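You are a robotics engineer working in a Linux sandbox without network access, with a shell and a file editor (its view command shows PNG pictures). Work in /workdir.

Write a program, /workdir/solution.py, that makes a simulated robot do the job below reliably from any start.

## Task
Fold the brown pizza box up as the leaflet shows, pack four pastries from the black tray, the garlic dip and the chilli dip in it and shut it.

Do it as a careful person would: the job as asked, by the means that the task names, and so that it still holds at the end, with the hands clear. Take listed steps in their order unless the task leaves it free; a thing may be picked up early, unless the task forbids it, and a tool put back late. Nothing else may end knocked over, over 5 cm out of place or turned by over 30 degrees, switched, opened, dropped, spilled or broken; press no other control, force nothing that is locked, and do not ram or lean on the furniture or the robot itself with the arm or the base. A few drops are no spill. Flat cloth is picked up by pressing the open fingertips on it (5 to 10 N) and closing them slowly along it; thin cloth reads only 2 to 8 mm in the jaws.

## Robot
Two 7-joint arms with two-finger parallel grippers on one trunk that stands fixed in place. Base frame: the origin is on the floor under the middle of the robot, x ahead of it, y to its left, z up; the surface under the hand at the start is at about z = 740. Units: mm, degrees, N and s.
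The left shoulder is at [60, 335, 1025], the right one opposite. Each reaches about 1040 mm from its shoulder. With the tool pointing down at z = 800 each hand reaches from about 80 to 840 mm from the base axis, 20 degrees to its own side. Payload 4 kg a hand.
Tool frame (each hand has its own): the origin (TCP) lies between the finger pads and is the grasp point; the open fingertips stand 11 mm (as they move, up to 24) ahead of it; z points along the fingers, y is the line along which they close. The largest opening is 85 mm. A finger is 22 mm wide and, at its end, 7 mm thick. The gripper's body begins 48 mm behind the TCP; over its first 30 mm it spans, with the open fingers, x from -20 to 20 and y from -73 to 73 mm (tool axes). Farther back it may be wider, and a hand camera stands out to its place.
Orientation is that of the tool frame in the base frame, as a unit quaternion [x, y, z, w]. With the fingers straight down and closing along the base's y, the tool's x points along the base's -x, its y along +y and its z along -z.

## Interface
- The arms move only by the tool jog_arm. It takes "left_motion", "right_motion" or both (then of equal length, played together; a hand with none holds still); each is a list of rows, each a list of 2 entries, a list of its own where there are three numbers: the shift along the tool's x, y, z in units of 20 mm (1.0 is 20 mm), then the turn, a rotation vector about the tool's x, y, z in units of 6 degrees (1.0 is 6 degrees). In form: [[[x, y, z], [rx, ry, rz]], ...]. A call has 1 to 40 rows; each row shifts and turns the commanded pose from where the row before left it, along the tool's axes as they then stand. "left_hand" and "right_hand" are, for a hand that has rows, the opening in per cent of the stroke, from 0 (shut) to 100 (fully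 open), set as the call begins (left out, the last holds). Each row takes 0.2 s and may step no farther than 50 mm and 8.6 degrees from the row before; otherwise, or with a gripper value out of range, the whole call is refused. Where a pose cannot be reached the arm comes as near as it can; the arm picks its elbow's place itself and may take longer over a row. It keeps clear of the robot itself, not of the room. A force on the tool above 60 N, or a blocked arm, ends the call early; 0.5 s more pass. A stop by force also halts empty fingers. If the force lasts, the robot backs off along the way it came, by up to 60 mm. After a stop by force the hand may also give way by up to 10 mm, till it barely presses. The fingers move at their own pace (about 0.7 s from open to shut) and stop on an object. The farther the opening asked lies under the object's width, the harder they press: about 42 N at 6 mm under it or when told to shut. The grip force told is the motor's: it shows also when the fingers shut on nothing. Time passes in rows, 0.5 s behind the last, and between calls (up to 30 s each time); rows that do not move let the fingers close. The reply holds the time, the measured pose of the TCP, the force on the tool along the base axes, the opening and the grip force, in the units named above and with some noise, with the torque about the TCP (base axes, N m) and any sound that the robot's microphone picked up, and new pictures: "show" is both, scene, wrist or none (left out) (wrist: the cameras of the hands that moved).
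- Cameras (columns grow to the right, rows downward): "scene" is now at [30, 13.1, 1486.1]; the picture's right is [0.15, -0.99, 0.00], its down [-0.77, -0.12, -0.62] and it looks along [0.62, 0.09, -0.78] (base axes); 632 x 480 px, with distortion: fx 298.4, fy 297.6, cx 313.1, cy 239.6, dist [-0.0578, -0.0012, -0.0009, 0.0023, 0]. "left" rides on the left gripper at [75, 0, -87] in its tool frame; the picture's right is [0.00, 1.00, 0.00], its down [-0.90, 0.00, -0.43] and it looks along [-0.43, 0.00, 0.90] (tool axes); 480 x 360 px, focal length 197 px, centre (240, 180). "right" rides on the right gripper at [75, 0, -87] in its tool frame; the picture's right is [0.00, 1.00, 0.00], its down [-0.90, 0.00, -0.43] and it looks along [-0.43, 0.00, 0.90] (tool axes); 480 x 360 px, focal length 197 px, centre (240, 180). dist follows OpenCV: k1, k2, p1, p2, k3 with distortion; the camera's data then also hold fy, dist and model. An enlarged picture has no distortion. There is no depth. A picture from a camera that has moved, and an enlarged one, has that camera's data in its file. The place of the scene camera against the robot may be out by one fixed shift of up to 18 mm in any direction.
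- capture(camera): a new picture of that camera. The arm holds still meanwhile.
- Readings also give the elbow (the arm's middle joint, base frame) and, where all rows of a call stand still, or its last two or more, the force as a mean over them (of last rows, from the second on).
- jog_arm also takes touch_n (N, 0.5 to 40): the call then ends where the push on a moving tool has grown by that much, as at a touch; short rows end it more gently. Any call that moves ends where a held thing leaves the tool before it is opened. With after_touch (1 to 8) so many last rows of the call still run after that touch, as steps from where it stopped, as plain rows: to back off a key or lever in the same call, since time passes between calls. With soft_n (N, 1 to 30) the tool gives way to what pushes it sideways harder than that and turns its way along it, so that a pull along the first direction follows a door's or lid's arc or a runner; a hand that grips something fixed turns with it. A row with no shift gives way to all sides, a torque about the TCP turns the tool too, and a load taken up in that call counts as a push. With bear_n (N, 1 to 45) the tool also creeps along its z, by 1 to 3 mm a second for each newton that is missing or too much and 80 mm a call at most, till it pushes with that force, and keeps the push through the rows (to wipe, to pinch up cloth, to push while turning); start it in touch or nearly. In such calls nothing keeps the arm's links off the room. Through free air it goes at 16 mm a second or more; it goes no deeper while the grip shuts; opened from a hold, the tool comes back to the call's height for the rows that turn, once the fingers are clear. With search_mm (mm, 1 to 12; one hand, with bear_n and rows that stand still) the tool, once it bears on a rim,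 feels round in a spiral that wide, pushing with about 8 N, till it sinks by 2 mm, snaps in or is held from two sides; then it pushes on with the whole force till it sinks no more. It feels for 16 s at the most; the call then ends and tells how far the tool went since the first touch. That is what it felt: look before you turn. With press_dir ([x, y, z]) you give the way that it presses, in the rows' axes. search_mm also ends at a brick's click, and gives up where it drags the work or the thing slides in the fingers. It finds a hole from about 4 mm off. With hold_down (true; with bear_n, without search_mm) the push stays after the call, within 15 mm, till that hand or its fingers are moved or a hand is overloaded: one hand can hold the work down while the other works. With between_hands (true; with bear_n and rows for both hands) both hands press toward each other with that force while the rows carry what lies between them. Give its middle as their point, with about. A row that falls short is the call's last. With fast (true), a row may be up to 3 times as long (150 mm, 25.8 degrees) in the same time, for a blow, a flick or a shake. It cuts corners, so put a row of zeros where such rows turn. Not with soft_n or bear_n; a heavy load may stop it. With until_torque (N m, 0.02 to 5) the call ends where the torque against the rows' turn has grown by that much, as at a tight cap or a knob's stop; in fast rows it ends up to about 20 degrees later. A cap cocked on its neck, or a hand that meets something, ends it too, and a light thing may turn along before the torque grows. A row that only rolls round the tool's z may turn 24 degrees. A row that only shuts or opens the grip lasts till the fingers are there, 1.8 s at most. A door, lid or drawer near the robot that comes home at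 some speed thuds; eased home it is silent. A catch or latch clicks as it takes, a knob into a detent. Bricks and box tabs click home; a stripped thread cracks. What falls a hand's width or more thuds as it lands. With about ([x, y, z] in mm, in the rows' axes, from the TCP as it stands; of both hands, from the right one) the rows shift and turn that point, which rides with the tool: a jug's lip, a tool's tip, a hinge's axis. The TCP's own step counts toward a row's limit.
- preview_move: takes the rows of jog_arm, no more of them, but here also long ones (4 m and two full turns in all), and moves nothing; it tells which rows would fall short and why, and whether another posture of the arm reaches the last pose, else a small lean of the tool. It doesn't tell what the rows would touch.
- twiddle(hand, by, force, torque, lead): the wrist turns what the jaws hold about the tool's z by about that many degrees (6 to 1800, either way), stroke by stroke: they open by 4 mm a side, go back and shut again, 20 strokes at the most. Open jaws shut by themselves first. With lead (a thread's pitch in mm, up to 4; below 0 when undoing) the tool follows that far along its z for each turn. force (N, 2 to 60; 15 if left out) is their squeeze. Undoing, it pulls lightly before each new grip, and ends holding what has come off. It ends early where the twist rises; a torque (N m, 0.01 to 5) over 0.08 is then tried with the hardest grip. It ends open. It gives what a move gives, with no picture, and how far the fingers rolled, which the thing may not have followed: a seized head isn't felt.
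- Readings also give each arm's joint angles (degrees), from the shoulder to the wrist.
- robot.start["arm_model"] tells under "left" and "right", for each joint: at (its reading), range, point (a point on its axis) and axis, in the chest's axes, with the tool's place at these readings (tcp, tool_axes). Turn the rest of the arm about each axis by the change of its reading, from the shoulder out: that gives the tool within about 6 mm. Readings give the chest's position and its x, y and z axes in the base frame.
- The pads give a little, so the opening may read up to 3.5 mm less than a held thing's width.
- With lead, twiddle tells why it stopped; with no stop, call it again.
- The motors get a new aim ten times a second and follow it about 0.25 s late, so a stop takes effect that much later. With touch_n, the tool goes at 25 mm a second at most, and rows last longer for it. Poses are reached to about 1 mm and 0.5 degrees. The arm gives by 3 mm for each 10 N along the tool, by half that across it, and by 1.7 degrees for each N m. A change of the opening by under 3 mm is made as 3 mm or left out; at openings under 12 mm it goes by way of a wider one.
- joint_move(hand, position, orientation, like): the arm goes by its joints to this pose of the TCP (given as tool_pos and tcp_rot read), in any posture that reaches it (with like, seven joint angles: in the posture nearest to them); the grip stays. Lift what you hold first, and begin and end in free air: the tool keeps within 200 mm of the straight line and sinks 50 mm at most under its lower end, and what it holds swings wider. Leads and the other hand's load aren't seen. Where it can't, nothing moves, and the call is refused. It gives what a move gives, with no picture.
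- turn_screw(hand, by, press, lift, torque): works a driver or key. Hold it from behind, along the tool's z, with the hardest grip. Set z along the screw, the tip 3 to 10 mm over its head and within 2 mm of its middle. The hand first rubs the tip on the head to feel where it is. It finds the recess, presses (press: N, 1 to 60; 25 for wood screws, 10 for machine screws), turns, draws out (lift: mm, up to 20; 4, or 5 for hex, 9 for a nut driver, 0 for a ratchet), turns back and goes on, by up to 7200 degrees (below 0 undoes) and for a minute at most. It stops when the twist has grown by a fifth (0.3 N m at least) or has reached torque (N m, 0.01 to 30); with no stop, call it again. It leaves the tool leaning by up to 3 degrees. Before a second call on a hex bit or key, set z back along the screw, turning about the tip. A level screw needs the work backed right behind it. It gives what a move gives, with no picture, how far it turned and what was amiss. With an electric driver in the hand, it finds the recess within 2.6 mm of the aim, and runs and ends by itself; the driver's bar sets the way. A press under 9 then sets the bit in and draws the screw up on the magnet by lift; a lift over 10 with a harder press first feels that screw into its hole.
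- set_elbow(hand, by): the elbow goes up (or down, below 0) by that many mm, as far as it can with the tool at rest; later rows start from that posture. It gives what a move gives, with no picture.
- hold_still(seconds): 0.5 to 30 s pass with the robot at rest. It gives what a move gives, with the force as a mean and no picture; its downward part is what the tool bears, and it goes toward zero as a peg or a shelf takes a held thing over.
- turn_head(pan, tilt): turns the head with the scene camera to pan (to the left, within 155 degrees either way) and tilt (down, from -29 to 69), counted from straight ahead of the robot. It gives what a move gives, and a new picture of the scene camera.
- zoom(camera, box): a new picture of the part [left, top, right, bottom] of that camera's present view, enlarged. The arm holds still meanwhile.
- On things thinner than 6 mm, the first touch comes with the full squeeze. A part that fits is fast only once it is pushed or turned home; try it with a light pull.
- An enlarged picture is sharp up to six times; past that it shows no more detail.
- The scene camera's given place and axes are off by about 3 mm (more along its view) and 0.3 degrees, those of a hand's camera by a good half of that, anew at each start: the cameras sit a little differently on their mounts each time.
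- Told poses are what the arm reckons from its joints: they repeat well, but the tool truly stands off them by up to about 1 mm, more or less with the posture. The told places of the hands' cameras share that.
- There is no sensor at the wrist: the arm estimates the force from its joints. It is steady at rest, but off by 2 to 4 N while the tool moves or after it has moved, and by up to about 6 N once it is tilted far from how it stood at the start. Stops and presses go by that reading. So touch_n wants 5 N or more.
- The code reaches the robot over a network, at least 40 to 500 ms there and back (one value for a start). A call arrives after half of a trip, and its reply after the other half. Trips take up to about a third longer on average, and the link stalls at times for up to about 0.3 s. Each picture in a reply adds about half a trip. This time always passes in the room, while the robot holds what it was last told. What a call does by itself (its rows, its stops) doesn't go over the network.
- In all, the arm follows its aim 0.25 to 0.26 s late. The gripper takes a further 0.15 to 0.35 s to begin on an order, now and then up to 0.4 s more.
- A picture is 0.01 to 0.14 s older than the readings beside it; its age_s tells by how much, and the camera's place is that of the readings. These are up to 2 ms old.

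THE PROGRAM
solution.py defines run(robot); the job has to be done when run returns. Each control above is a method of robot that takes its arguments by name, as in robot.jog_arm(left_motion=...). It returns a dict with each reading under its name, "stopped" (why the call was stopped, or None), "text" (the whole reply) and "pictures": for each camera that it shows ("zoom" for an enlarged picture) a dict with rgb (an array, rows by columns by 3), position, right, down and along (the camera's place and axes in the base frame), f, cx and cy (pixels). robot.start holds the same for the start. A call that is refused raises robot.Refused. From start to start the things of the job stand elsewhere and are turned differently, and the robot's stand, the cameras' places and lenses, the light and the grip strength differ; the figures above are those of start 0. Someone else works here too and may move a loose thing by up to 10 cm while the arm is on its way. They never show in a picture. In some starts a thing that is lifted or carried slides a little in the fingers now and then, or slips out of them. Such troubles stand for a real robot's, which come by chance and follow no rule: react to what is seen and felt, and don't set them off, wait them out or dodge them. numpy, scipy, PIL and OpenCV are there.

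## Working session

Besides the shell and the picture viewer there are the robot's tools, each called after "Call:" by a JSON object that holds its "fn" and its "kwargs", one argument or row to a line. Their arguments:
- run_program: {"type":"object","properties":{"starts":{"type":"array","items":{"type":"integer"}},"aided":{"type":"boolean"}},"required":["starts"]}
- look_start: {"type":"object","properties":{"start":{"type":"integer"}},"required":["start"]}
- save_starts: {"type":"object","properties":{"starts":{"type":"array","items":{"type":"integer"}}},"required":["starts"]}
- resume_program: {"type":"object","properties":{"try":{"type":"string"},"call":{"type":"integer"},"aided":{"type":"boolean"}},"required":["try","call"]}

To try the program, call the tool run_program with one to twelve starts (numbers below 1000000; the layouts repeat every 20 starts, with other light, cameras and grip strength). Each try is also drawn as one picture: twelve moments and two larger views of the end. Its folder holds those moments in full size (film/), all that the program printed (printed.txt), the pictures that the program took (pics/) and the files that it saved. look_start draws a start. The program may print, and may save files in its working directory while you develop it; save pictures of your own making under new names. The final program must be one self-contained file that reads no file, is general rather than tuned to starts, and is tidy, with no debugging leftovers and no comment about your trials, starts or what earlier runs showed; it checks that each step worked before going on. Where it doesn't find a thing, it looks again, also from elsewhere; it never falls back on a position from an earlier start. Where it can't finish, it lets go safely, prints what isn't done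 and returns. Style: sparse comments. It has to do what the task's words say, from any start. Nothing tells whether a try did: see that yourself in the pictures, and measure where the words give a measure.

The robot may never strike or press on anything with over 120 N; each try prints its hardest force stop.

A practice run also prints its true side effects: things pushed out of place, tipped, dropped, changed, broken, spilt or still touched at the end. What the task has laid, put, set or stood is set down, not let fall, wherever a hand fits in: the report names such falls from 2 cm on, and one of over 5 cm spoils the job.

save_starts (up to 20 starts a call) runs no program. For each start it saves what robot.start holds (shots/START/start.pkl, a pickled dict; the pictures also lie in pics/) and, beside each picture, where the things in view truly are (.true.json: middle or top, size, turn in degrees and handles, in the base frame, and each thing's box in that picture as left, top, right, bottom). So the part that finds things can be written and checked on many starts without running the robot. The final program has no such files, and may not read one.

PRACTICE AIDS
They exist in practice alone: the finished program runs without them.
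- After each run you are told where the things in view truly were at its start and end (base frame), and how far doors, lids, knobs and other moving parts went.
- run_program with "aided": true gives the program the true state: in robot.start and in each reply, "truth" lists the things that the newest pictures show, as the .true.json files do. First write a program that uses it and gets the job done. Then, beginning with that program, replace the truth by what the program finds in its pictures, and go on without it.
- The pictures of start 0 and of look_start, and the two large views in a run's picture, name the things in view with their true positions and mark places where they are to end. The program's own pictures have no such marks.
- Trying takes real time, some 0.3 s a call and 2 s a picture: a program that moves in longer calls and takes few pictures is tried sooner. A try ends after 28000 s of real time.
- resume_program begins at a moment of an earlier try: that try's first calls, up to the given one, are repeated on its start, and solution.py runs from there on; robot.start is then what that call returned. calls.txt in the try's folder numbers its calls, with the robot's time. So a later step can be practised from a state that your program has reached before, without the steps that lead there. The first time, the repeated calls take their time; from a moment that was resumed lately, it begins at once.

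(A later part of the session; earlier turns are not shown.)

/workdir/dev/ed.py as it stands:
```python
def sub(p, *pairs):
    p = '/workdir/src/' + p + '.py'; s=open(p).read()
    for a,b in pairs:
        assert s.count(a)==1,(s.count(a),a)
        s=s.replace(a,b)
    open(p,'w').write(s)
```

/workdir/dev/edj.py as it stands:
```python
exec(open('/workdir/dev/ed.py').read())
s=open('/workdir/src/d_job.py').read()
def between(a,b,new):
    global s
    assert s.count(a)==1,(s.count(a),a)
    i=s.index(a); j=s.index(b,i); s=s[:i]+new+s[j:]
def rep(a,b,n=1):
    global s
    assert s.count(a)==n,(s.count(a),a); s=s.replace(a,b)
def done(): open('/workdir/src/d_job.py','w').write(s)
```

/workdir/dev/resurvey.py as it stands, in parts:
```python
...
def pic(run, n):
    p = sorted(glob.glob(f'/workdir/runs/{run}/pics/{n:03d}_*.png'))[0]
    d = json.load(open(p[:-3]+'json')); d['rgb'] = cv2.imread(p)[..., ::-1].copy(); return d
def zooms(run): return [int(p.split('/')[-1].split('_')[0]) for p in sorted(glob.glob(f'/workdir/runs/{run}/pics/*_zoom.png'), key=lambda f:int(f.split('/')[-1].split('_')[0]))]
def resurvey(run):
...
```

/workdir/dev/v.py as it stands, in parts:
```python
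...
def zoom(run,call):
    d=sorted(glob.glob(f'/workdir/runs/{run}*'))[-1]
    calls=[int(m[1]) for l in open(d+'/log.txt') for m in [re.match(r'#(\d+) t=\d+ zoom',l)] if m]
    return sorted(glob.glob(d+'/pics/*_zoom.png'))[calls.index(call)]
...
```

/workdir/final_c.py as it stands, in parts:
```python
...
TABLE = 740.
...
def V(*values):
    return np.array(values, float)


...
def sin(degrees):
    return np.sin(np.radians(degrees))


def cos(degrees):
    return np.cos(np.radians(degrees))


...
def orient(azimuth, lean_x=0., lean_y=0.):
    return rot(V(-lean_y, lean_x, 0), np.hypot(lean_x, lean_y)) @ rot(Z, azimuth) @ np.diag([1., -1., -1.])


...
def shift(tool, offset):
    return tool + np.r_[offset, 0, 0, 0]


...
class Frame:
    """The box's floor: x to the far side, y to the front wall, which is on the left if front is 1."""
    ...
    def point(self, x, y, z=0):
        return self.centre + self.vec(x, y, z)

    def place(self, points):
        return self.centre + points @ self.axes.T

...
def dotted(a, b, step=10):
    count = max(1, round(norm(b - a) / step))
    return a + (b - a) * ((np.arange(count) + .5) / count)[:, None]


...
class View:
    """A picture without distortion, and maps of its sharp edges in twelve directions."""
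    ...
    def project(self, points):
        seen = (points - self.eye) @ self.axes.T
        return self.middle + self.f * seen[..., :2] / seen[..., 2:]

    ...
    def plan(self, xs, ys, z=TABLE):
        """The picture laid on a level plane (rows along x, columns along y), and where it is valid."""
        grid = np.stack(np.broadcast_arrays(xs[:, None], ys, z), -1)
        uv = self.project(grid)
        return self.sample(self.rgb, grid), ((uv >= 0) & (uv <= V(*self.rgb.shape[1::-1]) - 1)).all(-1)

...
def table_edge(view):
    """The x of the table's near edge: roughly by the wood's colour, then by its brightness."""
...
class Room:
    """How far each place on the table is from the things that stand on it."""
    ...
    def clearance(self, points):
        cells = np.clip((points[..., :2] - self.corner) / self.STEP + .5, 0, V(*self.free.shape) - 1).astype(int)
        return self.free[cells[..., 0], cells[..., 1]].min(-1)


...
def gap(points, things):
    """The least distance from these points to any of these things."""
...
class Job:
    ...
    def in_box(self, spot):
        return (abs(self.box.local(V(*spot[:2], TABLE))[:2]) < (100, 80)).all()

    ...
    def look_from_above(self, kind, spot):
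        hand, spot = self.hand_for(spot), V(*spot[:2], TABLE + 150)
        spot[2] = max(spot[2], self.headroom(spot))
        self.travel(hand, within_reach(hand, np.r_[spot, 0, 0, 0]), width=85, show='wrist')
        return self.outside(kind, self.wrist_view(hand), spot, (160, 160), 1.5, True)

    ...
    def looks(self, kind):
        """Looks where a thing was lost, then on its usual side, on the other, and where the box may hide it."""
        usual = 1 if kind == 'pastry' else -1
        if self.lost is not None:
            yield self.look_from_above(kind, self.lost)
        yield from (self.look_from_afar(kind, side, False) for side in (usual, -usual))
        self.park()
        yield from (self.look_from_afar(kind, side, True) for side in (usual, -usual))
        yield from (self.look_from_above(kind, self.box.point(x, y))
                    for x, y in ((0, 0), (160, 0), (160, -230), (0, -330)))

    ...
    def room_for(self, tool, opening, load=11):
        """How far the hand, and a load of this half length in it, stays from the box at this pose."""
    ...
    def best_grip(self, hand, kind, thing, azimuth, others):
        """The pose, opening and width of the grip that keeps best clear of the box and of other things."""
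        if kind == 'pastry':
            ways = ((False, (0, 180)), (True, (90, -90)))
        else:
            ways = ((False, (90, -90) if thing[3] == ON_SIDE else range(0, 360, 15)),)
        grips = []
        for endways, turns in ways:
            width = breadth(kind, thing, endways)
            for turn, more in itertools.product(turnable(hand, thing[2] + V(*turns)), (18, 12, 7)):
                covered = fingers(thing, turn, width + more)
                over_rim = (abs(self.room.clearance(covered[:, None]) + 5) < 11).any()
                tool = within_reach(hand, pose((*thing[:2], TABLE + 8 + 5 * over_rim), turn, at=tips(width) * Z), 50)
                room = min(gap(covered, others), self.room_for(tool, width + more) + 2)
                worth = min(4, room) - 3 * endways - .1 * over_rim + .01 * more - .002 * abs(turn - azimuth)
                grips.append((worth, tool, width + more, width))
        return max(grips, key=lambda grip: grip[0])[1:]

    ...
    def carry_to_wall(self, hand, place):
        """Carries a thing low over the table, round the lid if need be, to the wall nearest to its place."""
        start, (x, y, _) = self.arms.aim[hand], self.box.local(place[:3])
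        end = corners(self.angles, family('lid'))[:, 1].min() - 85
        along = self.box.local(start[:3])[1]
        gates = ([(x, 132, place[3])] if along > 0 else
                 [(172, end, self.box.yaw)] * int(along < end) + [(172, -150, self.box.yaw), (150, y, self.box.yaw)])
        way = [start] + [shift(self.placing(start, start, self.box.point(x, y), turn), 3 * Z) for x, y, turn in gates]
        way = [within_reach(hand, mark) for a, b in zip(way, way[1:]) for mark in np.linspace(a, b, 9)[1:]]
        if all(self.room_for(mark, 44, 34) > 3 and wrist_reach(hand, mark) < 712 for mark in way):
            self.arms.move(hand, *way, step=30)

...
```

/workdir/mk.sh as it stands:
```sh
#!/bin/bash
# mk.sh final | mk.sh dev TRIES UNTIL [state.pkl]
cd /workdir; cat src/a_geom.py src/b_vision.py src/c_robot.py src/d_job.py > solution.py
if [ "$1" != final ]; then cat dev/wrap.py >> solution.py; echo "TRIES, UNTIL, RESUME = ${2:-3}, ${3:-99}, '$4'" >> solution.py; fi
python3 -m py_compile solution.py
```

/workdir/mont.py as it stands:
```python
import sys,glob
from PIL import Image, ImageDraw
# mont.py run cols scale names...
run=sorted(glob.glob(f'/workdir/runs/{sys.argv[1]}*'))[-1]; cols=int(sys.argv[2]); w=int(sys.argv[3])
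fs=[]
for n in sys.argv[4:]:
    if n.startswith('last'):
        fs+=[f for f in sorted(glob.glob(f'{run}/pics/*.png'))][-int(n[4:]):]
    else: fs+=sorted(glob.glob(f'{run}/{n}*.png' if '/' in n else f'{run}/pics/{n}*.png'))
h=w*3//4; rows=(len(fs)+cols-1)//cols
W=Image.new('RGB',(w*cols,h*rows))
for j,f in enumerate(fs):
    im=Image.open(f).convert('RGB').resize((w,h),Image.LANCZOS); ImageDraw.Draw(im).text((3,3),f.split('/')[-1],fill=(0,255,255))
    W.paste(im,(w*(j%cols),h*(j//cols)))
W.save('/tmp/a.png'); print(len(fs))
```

View /tmp/a.png

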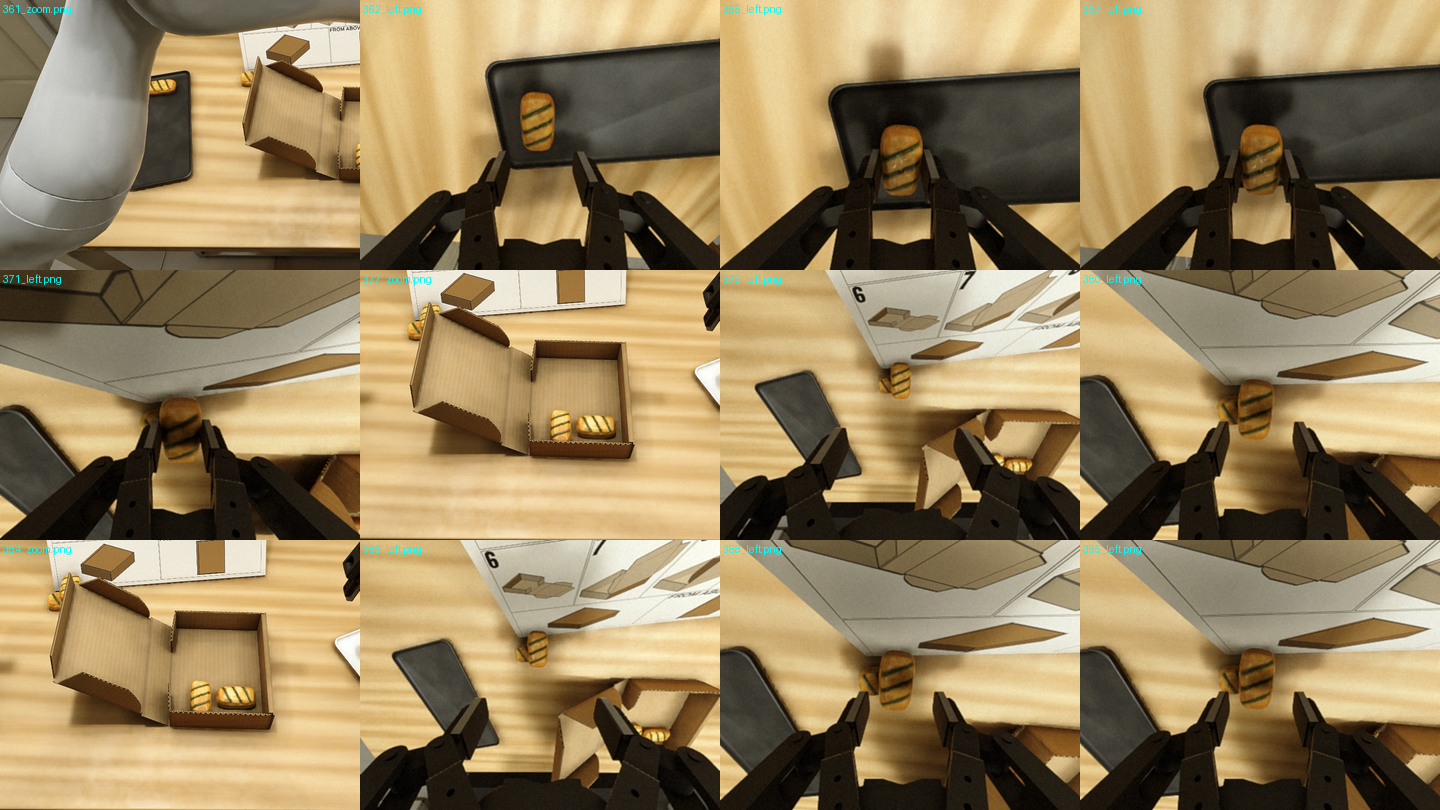

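```bash
cd /workdir; python3 mont.py 095_start278 4 360 304_zoom 309_left 311_left 314_zoom 316_left 318_left 324_zoom 325_right 326_zoom 336_zoom 353_zoom 355_left; sed -n '262,286p' runs/095_start278/calls.txt | sed 's/ s / /; s/jog_arm/j/' | tr '\n' ';'
```

```text
12
262 607.6 j;263 609.1 j;264 610.6 j;265 612.2 j;266 613.6 j;267 613.6 capture;268 620.7 j;269 620.8 zoom;270 625.3 j;271 625.4 capture;272 626.4 hold_still;273 626.5 capture;274 628.8 j;275 630.4 j;276 631.9 j;277 632.9 j;278 636.5 j;279 636.6 zoom;280 642.3 j;281 643.0 zoom;282 647.8 j;283 652.5 j;284 654.7 j;285 657.0 j;286 658.6 j;
```

View /tmp/a.png

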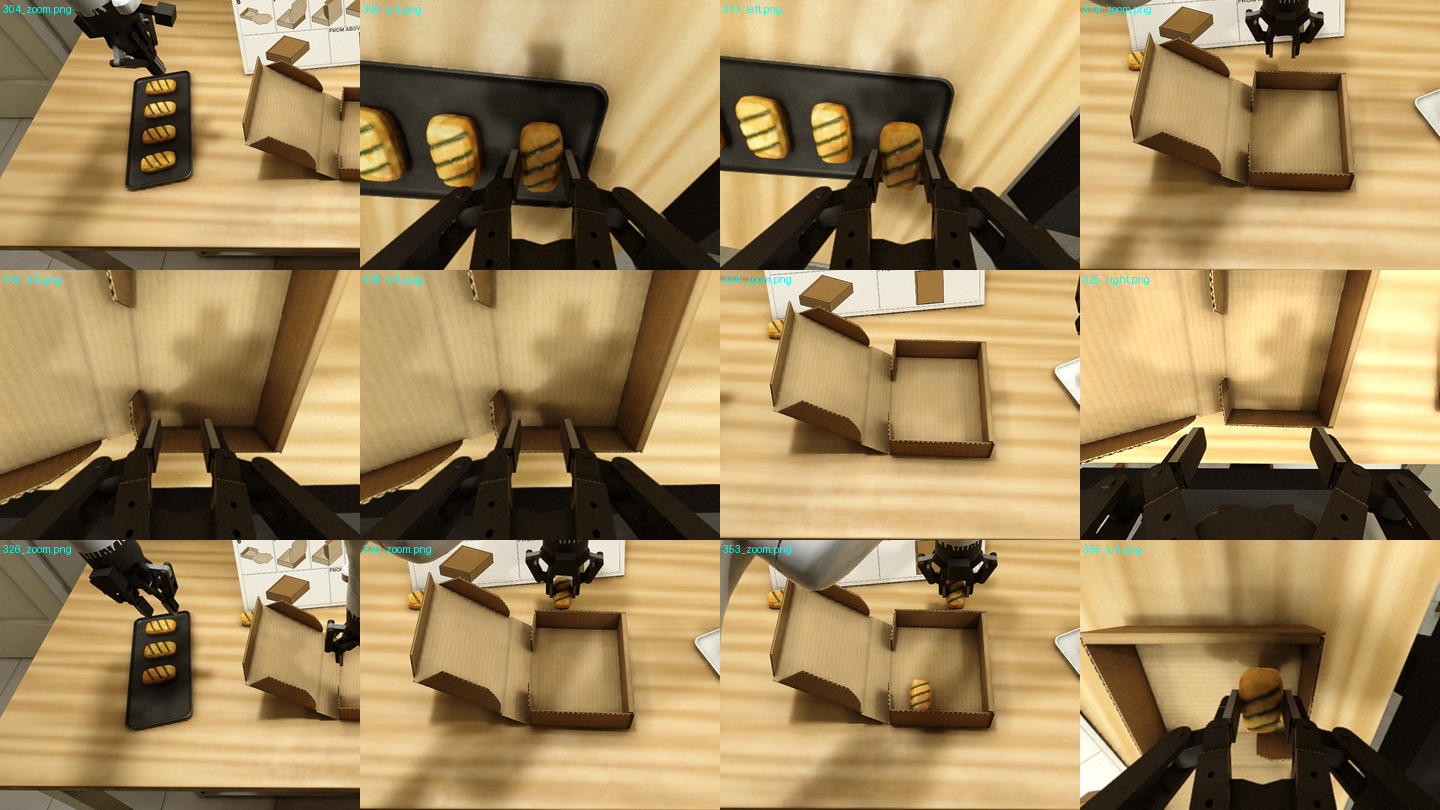

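```bash
cd /workdir; cat > solution.py <<'EOF'
def run(robot):
    print(robot.start['text'][:900])
    print([(t['name'], t['centre'], t.get('tilt')) for t in robot.start.get('truth', []) if t['name'] == 'pastry' or 'leaflet' in t['name']])
    r = robot.capture(camera='left')
    print([(t['name'], t['centre'], t.get('tilt')) for t in r['truth'] if t['name'] == 'pastry' or 'leaflet' in t['name']])
    robot.zoom(camera='scene', box=[190, 120, 330, 225])
EOF
```

```text
(no output)
```

Call:
{"fn": "resume_program", "kwargs": {
  "try": "095_start278",
  "call": 321,
  "aided": true
}}

```text
start 278: the program ran to its end; ended at 727 s after 2 calls; force stops 0; side effects: pz roll3 is still touched; picture: runs/096_start278/film.png
truly, at the start (base frame, mm): brown pizza box middle [454.0, -78.0, 741.0], turned -5.0 degrees; pastry middle [417.0, 380.0, 755.0], turned 108.0 degrees; brown pizza box inside top [454.0, -76.0, 743.0], turned -5.0 degrees; pastry middle [615.0, 429.0, 755.0], turned 99.0 degrees; pastry middle [549.0, 412.0, 755.0], turned 102.0 degrees; pastry middle [483.0, 396.0, 755.0], turned 105.0 degrees; garlic dip middle [447.0, -390.0, 756.0], turned 115.0 degrees; chilli dip middle [529.0, -352.0, 756.0], turned 115.0 degrees; brown pizza box right front ear middle [570.0, -197.0, 741.0], turned to -0.0 degrees (shut 90.0, open 0.0); brown pizza box front wall middle [444.0, -185.0, 741.0], turned to -0.0 degrees (shut 90.0, open 0.0); brown pizza box right side middle [580.0, -90.0, 741.0], turned to 0.0 degrees (shut 90.0, open 0.0); brown pizza box wall top middle [441.0, -213.0, 741.0], turned to -0.0 degrees (shut 90.0, open 0.0); brown pizza box inner wall middle [438.0, -242.0, 741.0], turned to -0.0 degrees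 (shut 90.0, open 0.0); brown pizza box lid flap middle [482.0, 228.0, 741.0], turned to 0.0 degrees (shut 90.0, open 0.0); black tray middle [516.0, 404.0, 745.0], turned 104.0 degrees; brown pizza box right back ear middle [590.0, 17.0, 741.0], turned to 0.0 degrees (shut 90.0, open 0.0)
truly, at the end (base frame, mm): brown pizza box middle [484.0, -71.0, 741.0], turned -2.0 degrees; pastry middle [650.0, 217.0, 751.0], turned 98.0 degrees; brown pizza box inside top [484.0, -70.0, 743.0], turned -2.0 degrees; pastry middle [430.0, -40.0, 754.0], turned 178.0 degrees; pastry middle [433.0, -99.0, 754.0], turned 88.0 degrees; pastry middle [663.0, 205.0, 786.0], turned 179.0 degrees; garlic dip middle [447.0, -390.0, 756.0], turned 115.0 degrees; chilli dip middle [529.0, -352.0, 756.0], turned 115.0 degrees; brown pizza box right lid wing middle [584.0, 100.0, 836.0], turned to 97.1 degrees (shut 90.0, open 0.0); brown pizza box lid flap middle [492.0, 173.0, 885.0], turned to 55.5 degrees (shut 90.0, open 0.0); brown pizza box lid middle [490.0, 112.0, 818.0], turned to -0.6 degrees (shut 90.0, open 0.0); white tray middle [488.0, -371.0, 745.0], turned 115.0 degrees; box leaflet middle [794.0, 43.0, 873.0], turned -83.0 degrees; brown pizza box right back ear middle [560.0, 7.0, 767.0], turned to 85.6 degrees (shut 90.0, open 0.0); brown pizza box back wall middle [487.0, 31.0, 757.0], turned to 37.1 degrees (shut 90.0, open 0.0); black tray middle [516.0, 404.0, 745.0], turned 104.0 degrees
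truly, parts that move: brown pizza box right front ear turns from 90 (shut) to 0 (open) degrees: -0 at the start, -63.2 to 147.3 on the way, 89.6 at the end; brown pizza box front wall turns from 90 (shut) to 0 (open) degrees: -0 at the start, -1.1 to 90.6 on the way, 89.4 at the end; brown pizza box right side turns from 90 (shut) to 0 (open) degrees: 0 at the start, 0 to 156.1 on the way, 89.7 at the end; brown pizza box wall top turns from 90 (shut) to 0 (open) degrees: -0 at the start, -0.3 to 97.2 on the way, 87.3 at the end; brown pizza box inner wall turns from 90 (shut) to 0 (open) degrees: -0 at the start, -0 to 109.3 on the way, 91.9 at the end; brown pizza box lid flap turns from 90 (shut) to 0 (open) degrees: 0 at the start, 0 to 105.5 on the way, 55.5 at the end; brown pizza box right back ear turns from 90 (shut) to 0 (open) degrees: 0 at the start, -63.2 to 148 on the way, 85.6 at the end; brown pizza box back wall turns from 90 (shut) to 0 (open) degrees: -0 at the start, -0.1 to 91 on the way, 37.1 at the end
t: 727.0
left_tool_pos: [664.6, 204.9, 803.6]
left_tcp_rot: [1.0, -0.018, -0.001, -0.001]
left_force: [-1.3, 0.1, 0.4]
left_wrist_torque: [-0.08, -0.31, 0.2]
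left_grip_width: 33.1
left_finger_force: 1.9
left_joint angles: [21.4, 55.8, 21.6, 65.1, -20.0, 62.8, 2.7]
left_elbow: [387.0, 208.0, 1260.1]
right_tool_pos: [483.8, -502.9, 890.6]
right_tcp_rot: [1.0, 0.001, -0.003, -0.003]
right_force: [1.3, 1.1, 0.4]
right_wrist_torque: [0.02, 0.0, -0.09]
right_grip_width: 85.2
right_finger_force: 0.1
right_joint angles: [-9.6, 30.3, 19.1, 97.9, -11.9, 54.1, 33.4]
right_elbow: [270.1, -371.0, 1387.0]
left joints allow a turn about the tool's z of: [210.0, -200.0]
chest position: [-0.1, 0.1, 1024.6]
chest axes: [[1.0, 0.0, 0.0], [0.0, 1.0, 0.0], [0.0, 0.0, 1.0]]
head pan, tilt: [0.1, 54.9]
stopped in row 19 (left hand): the held thing left the tool; the commanded pose is now the measured one
[('pastry', [650.0, 217.0, 751.0], 0), ('pastry', [430.0, -40.0, 754.0], 0), ('pastry', [433.0, -99.0, 754.0], 0), ('pastry', [663.0, 205.0, 786.0], 6), ('box leaflet', [794.0, 43.0, 873.0], 0)]
[('pastry', [650.0, 217.0, 751.0], 0), ('pastry', [430.0, -40.0, 754.0], 0), ('pastry', [433.0, -99.0, 754.0], 0), ('pastry', [663.0, 204.0, 786.0], 6), ('box leaflet', [794.0, 43.0, 873.0], 0)]
```

```bash
cd /workdir; cp final_c.py solution.py; ls runs | tail -1; ls runs/096*/pics
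```

```text
096_start278
371_left.json
371_left.png
372_zoom.json
372_zoom.png
```

View /workdir/runs/096_start278/pics/372_zoom.png

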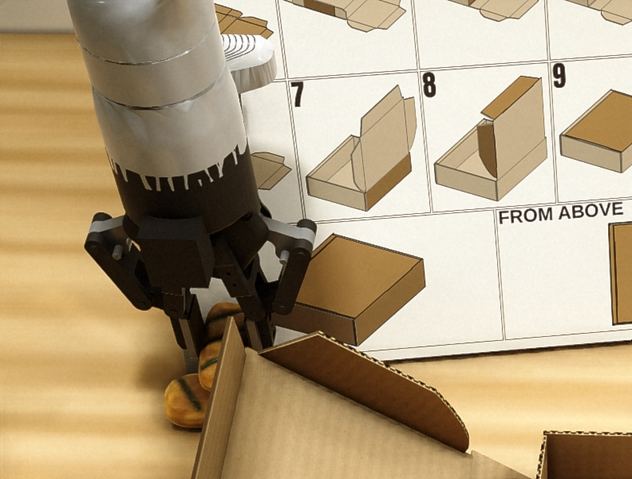

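```bash
cd /workdir; cat > /tmp/m.py <<'EOF'
exec(open('/workdir/dev/resurvey.py').read())
ims=[]
for n in (371,380,379):
    v=View(pic('095_start278',n)); xs=np.arange(600,800,.5); ys=np.arange(60,300,.5)
    p,ok=v.plan(xs,ys,TABLE); p=np.clip(p*(255 if p.max()<2 else 1),0,255).astype(np.uint8); raw=pic('095_start278',n)['rgb']
    P=np.stack(np.meshgrid(xs,ys,indexing='ij'),-1); uv=v.project(np.concatenate([P,np.full(P.shape[:2]+(1,),TABLE)],-1)).astype(np.float32)
    p=cv2.remap(raw,uv[...,0],uv[...,1],cv2.INTER_LINEAR)[::-1,::-1].copy()
    for x in range(620,800,20): cv2.line(p,(0,int((800-x)*2)),(479,int((800-x)*2)),(0,255,255),1); cv2.putText(p,str(x),(0,int((800-x)*2)),0,.4,(255,0,0))
    for y in range(100,300,50): cv2.putText(p,str(y),(int((300-y)*2),395),0,.4,(255,0,0))
    ims.append(p); print(n,v.eye.round())
cv2.imwrite('/tmp/a.png',np.hstack(ims)[...,::-1])
EOF
python3 /tmp/m.py
```

```text
371 [740. 203. 890.]
380 [737. 206. 912.]
379 [ 740.  205. 1035.]
```

View /tmp/a.png

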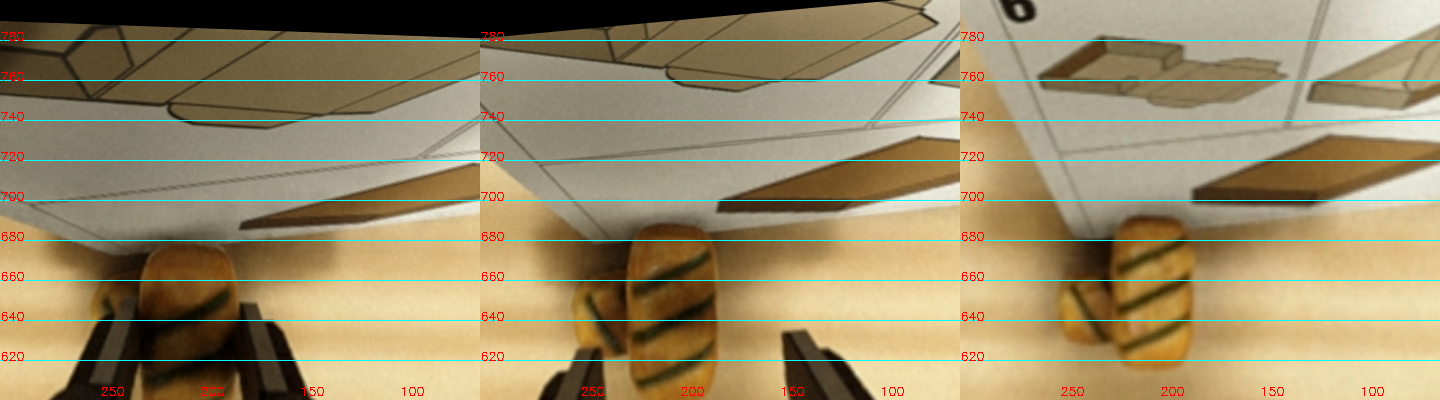

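```bash
cd /workdir; cat > /tmp/e.py <<'EOF'
exec(open('/workdir/dev/edj.py').read())
between("        gates = ([(x, 132, place[3])] if along > 0 else", "        way = [start] + [shift(self.placing",
"""        lane = np.clip(172 + self.room.clearance(self.box.place(dotted(V(200, -310, 0), V(200, 0, 0)))), 150, 172)
        gates = ([(x, 132, place[3])] if along > 0 else
                 [(lane, end, self.box.yaw)] * int(along < end) + [(lane, -150, self.box.yaw), (150, y, self.box.yaw)])
""")
rep('''"""Carries a thing low over the table, round the lid if need be, to the wall nearest to its place."""''',
    '''"""Carries a thing low over the table to the wall nearest to its place, between lid and leaflet if need be."""''')
rep("""            yield self.look_from_above(kind, self.lost)
""", """            yield from (self.look_from_above(kind, spot) for spot in (self.lost, self.box.point(160, -230)))
""")
rep("""                room = min(gap(covered, others), self.room_for(tool, width + more) + 2)
""", """                under_camera = self.room.clearance(tool[None, :2] + 45 * V(cos(turn), sin(turn))) if on_table else 4
                room = min(gap(covered, others), self.room_for(tool, width + more) + 2, max(-4, under_camera))
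""")
rep("""        grips = []
""", """        grips, on_table = [], self.room.clearance(thing[None]) > 0 and not self.in_box(thing)
""")
done()
EOF
python3 /tmp/e.py; ./mk.sh final; awk 'length>120' solution.py; python3 - <<'EOF'
exec(open('/workdir/dev/resurvey.py').read())
print(orient(0,0,0)[:,0], orient(90,0,0)[:,0])
ends={260:(507,103,-1),261:(441,-39,1),262:(485,-35,0),263:(483,106,1),264:(475,140,0),265:(504,95,0),266:(503,5,1),267:(503,128,1),268:(461,86,1),269:(406,126,1),270:(483,55,1),271:(553,-35,1),272:(500,105,0),273:(485,-38,0),274:(483,-45,-1),275:(508,-25,2),276:(555,45,1),277:(506,-65,-1),278:(484,-71,-2),279:(502,16,0)}
for s,(x,y,a) in ends.items():
    run=glob.glob(f'/workdir/runs/09[45]_start{s}')[0].split('/')[-1]
    z=zooms(run); v=View(pic(run,z[2])); room=Room(v,table_edge(v)); b=Frame(x,y,a,-1 if s==278 else 1)
    print(s,round(172+room.clearance(b.place(dotted(V(200,-310,0),V(200,0,0))))),end='; ')
EOF
```

```text
[1. 0. 0.] [1.57102109e-12 1.00000000e+00 0.00000000e+00]
260 228; 261 187; 262 184; 263 202; 264 177; 265 252; 266 238; 267 233; 268 214; 269 150; 270 181; 271 227; 272 242; 273 192; 274 232; 275 230; 276 212; 277 210; 278 144; 279 264; 
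```

```bash
cd /workdir; timeout 280 python3 dev/dry.py > /tmp/d1.txt 2>&1; grep -o "low .*" /tmp/d1.txt | cut -c5- | tr '\n' ' '; echo; grep -v "^[0-9]* edge" /tmp/d1.txt | cut -c1-200; ./mk.sh final; cp solution.py final_d.py; rm -rf src_v9; cp -r src src_v9
```

```text
...... ...... ...... ...... ...... ...... ...... ...... ...... ...... ...... ...... ...... ...... ...... ...... ...... ...... ...... ...... 
close right lay_on_lid:1366>start_crease:1343 n 1 [(9, -12)]
close right lay_on_lid:1366>start_crease:1346 n 1 [(9, -9)]
goods front_wall:1216>raise_front:1181>lift_front:1158 n 1 [(4, 2)]
room far_side:1018>slide_to_edge:996 n 3 [(14, -22), (0, -15), (7, -5)]
```

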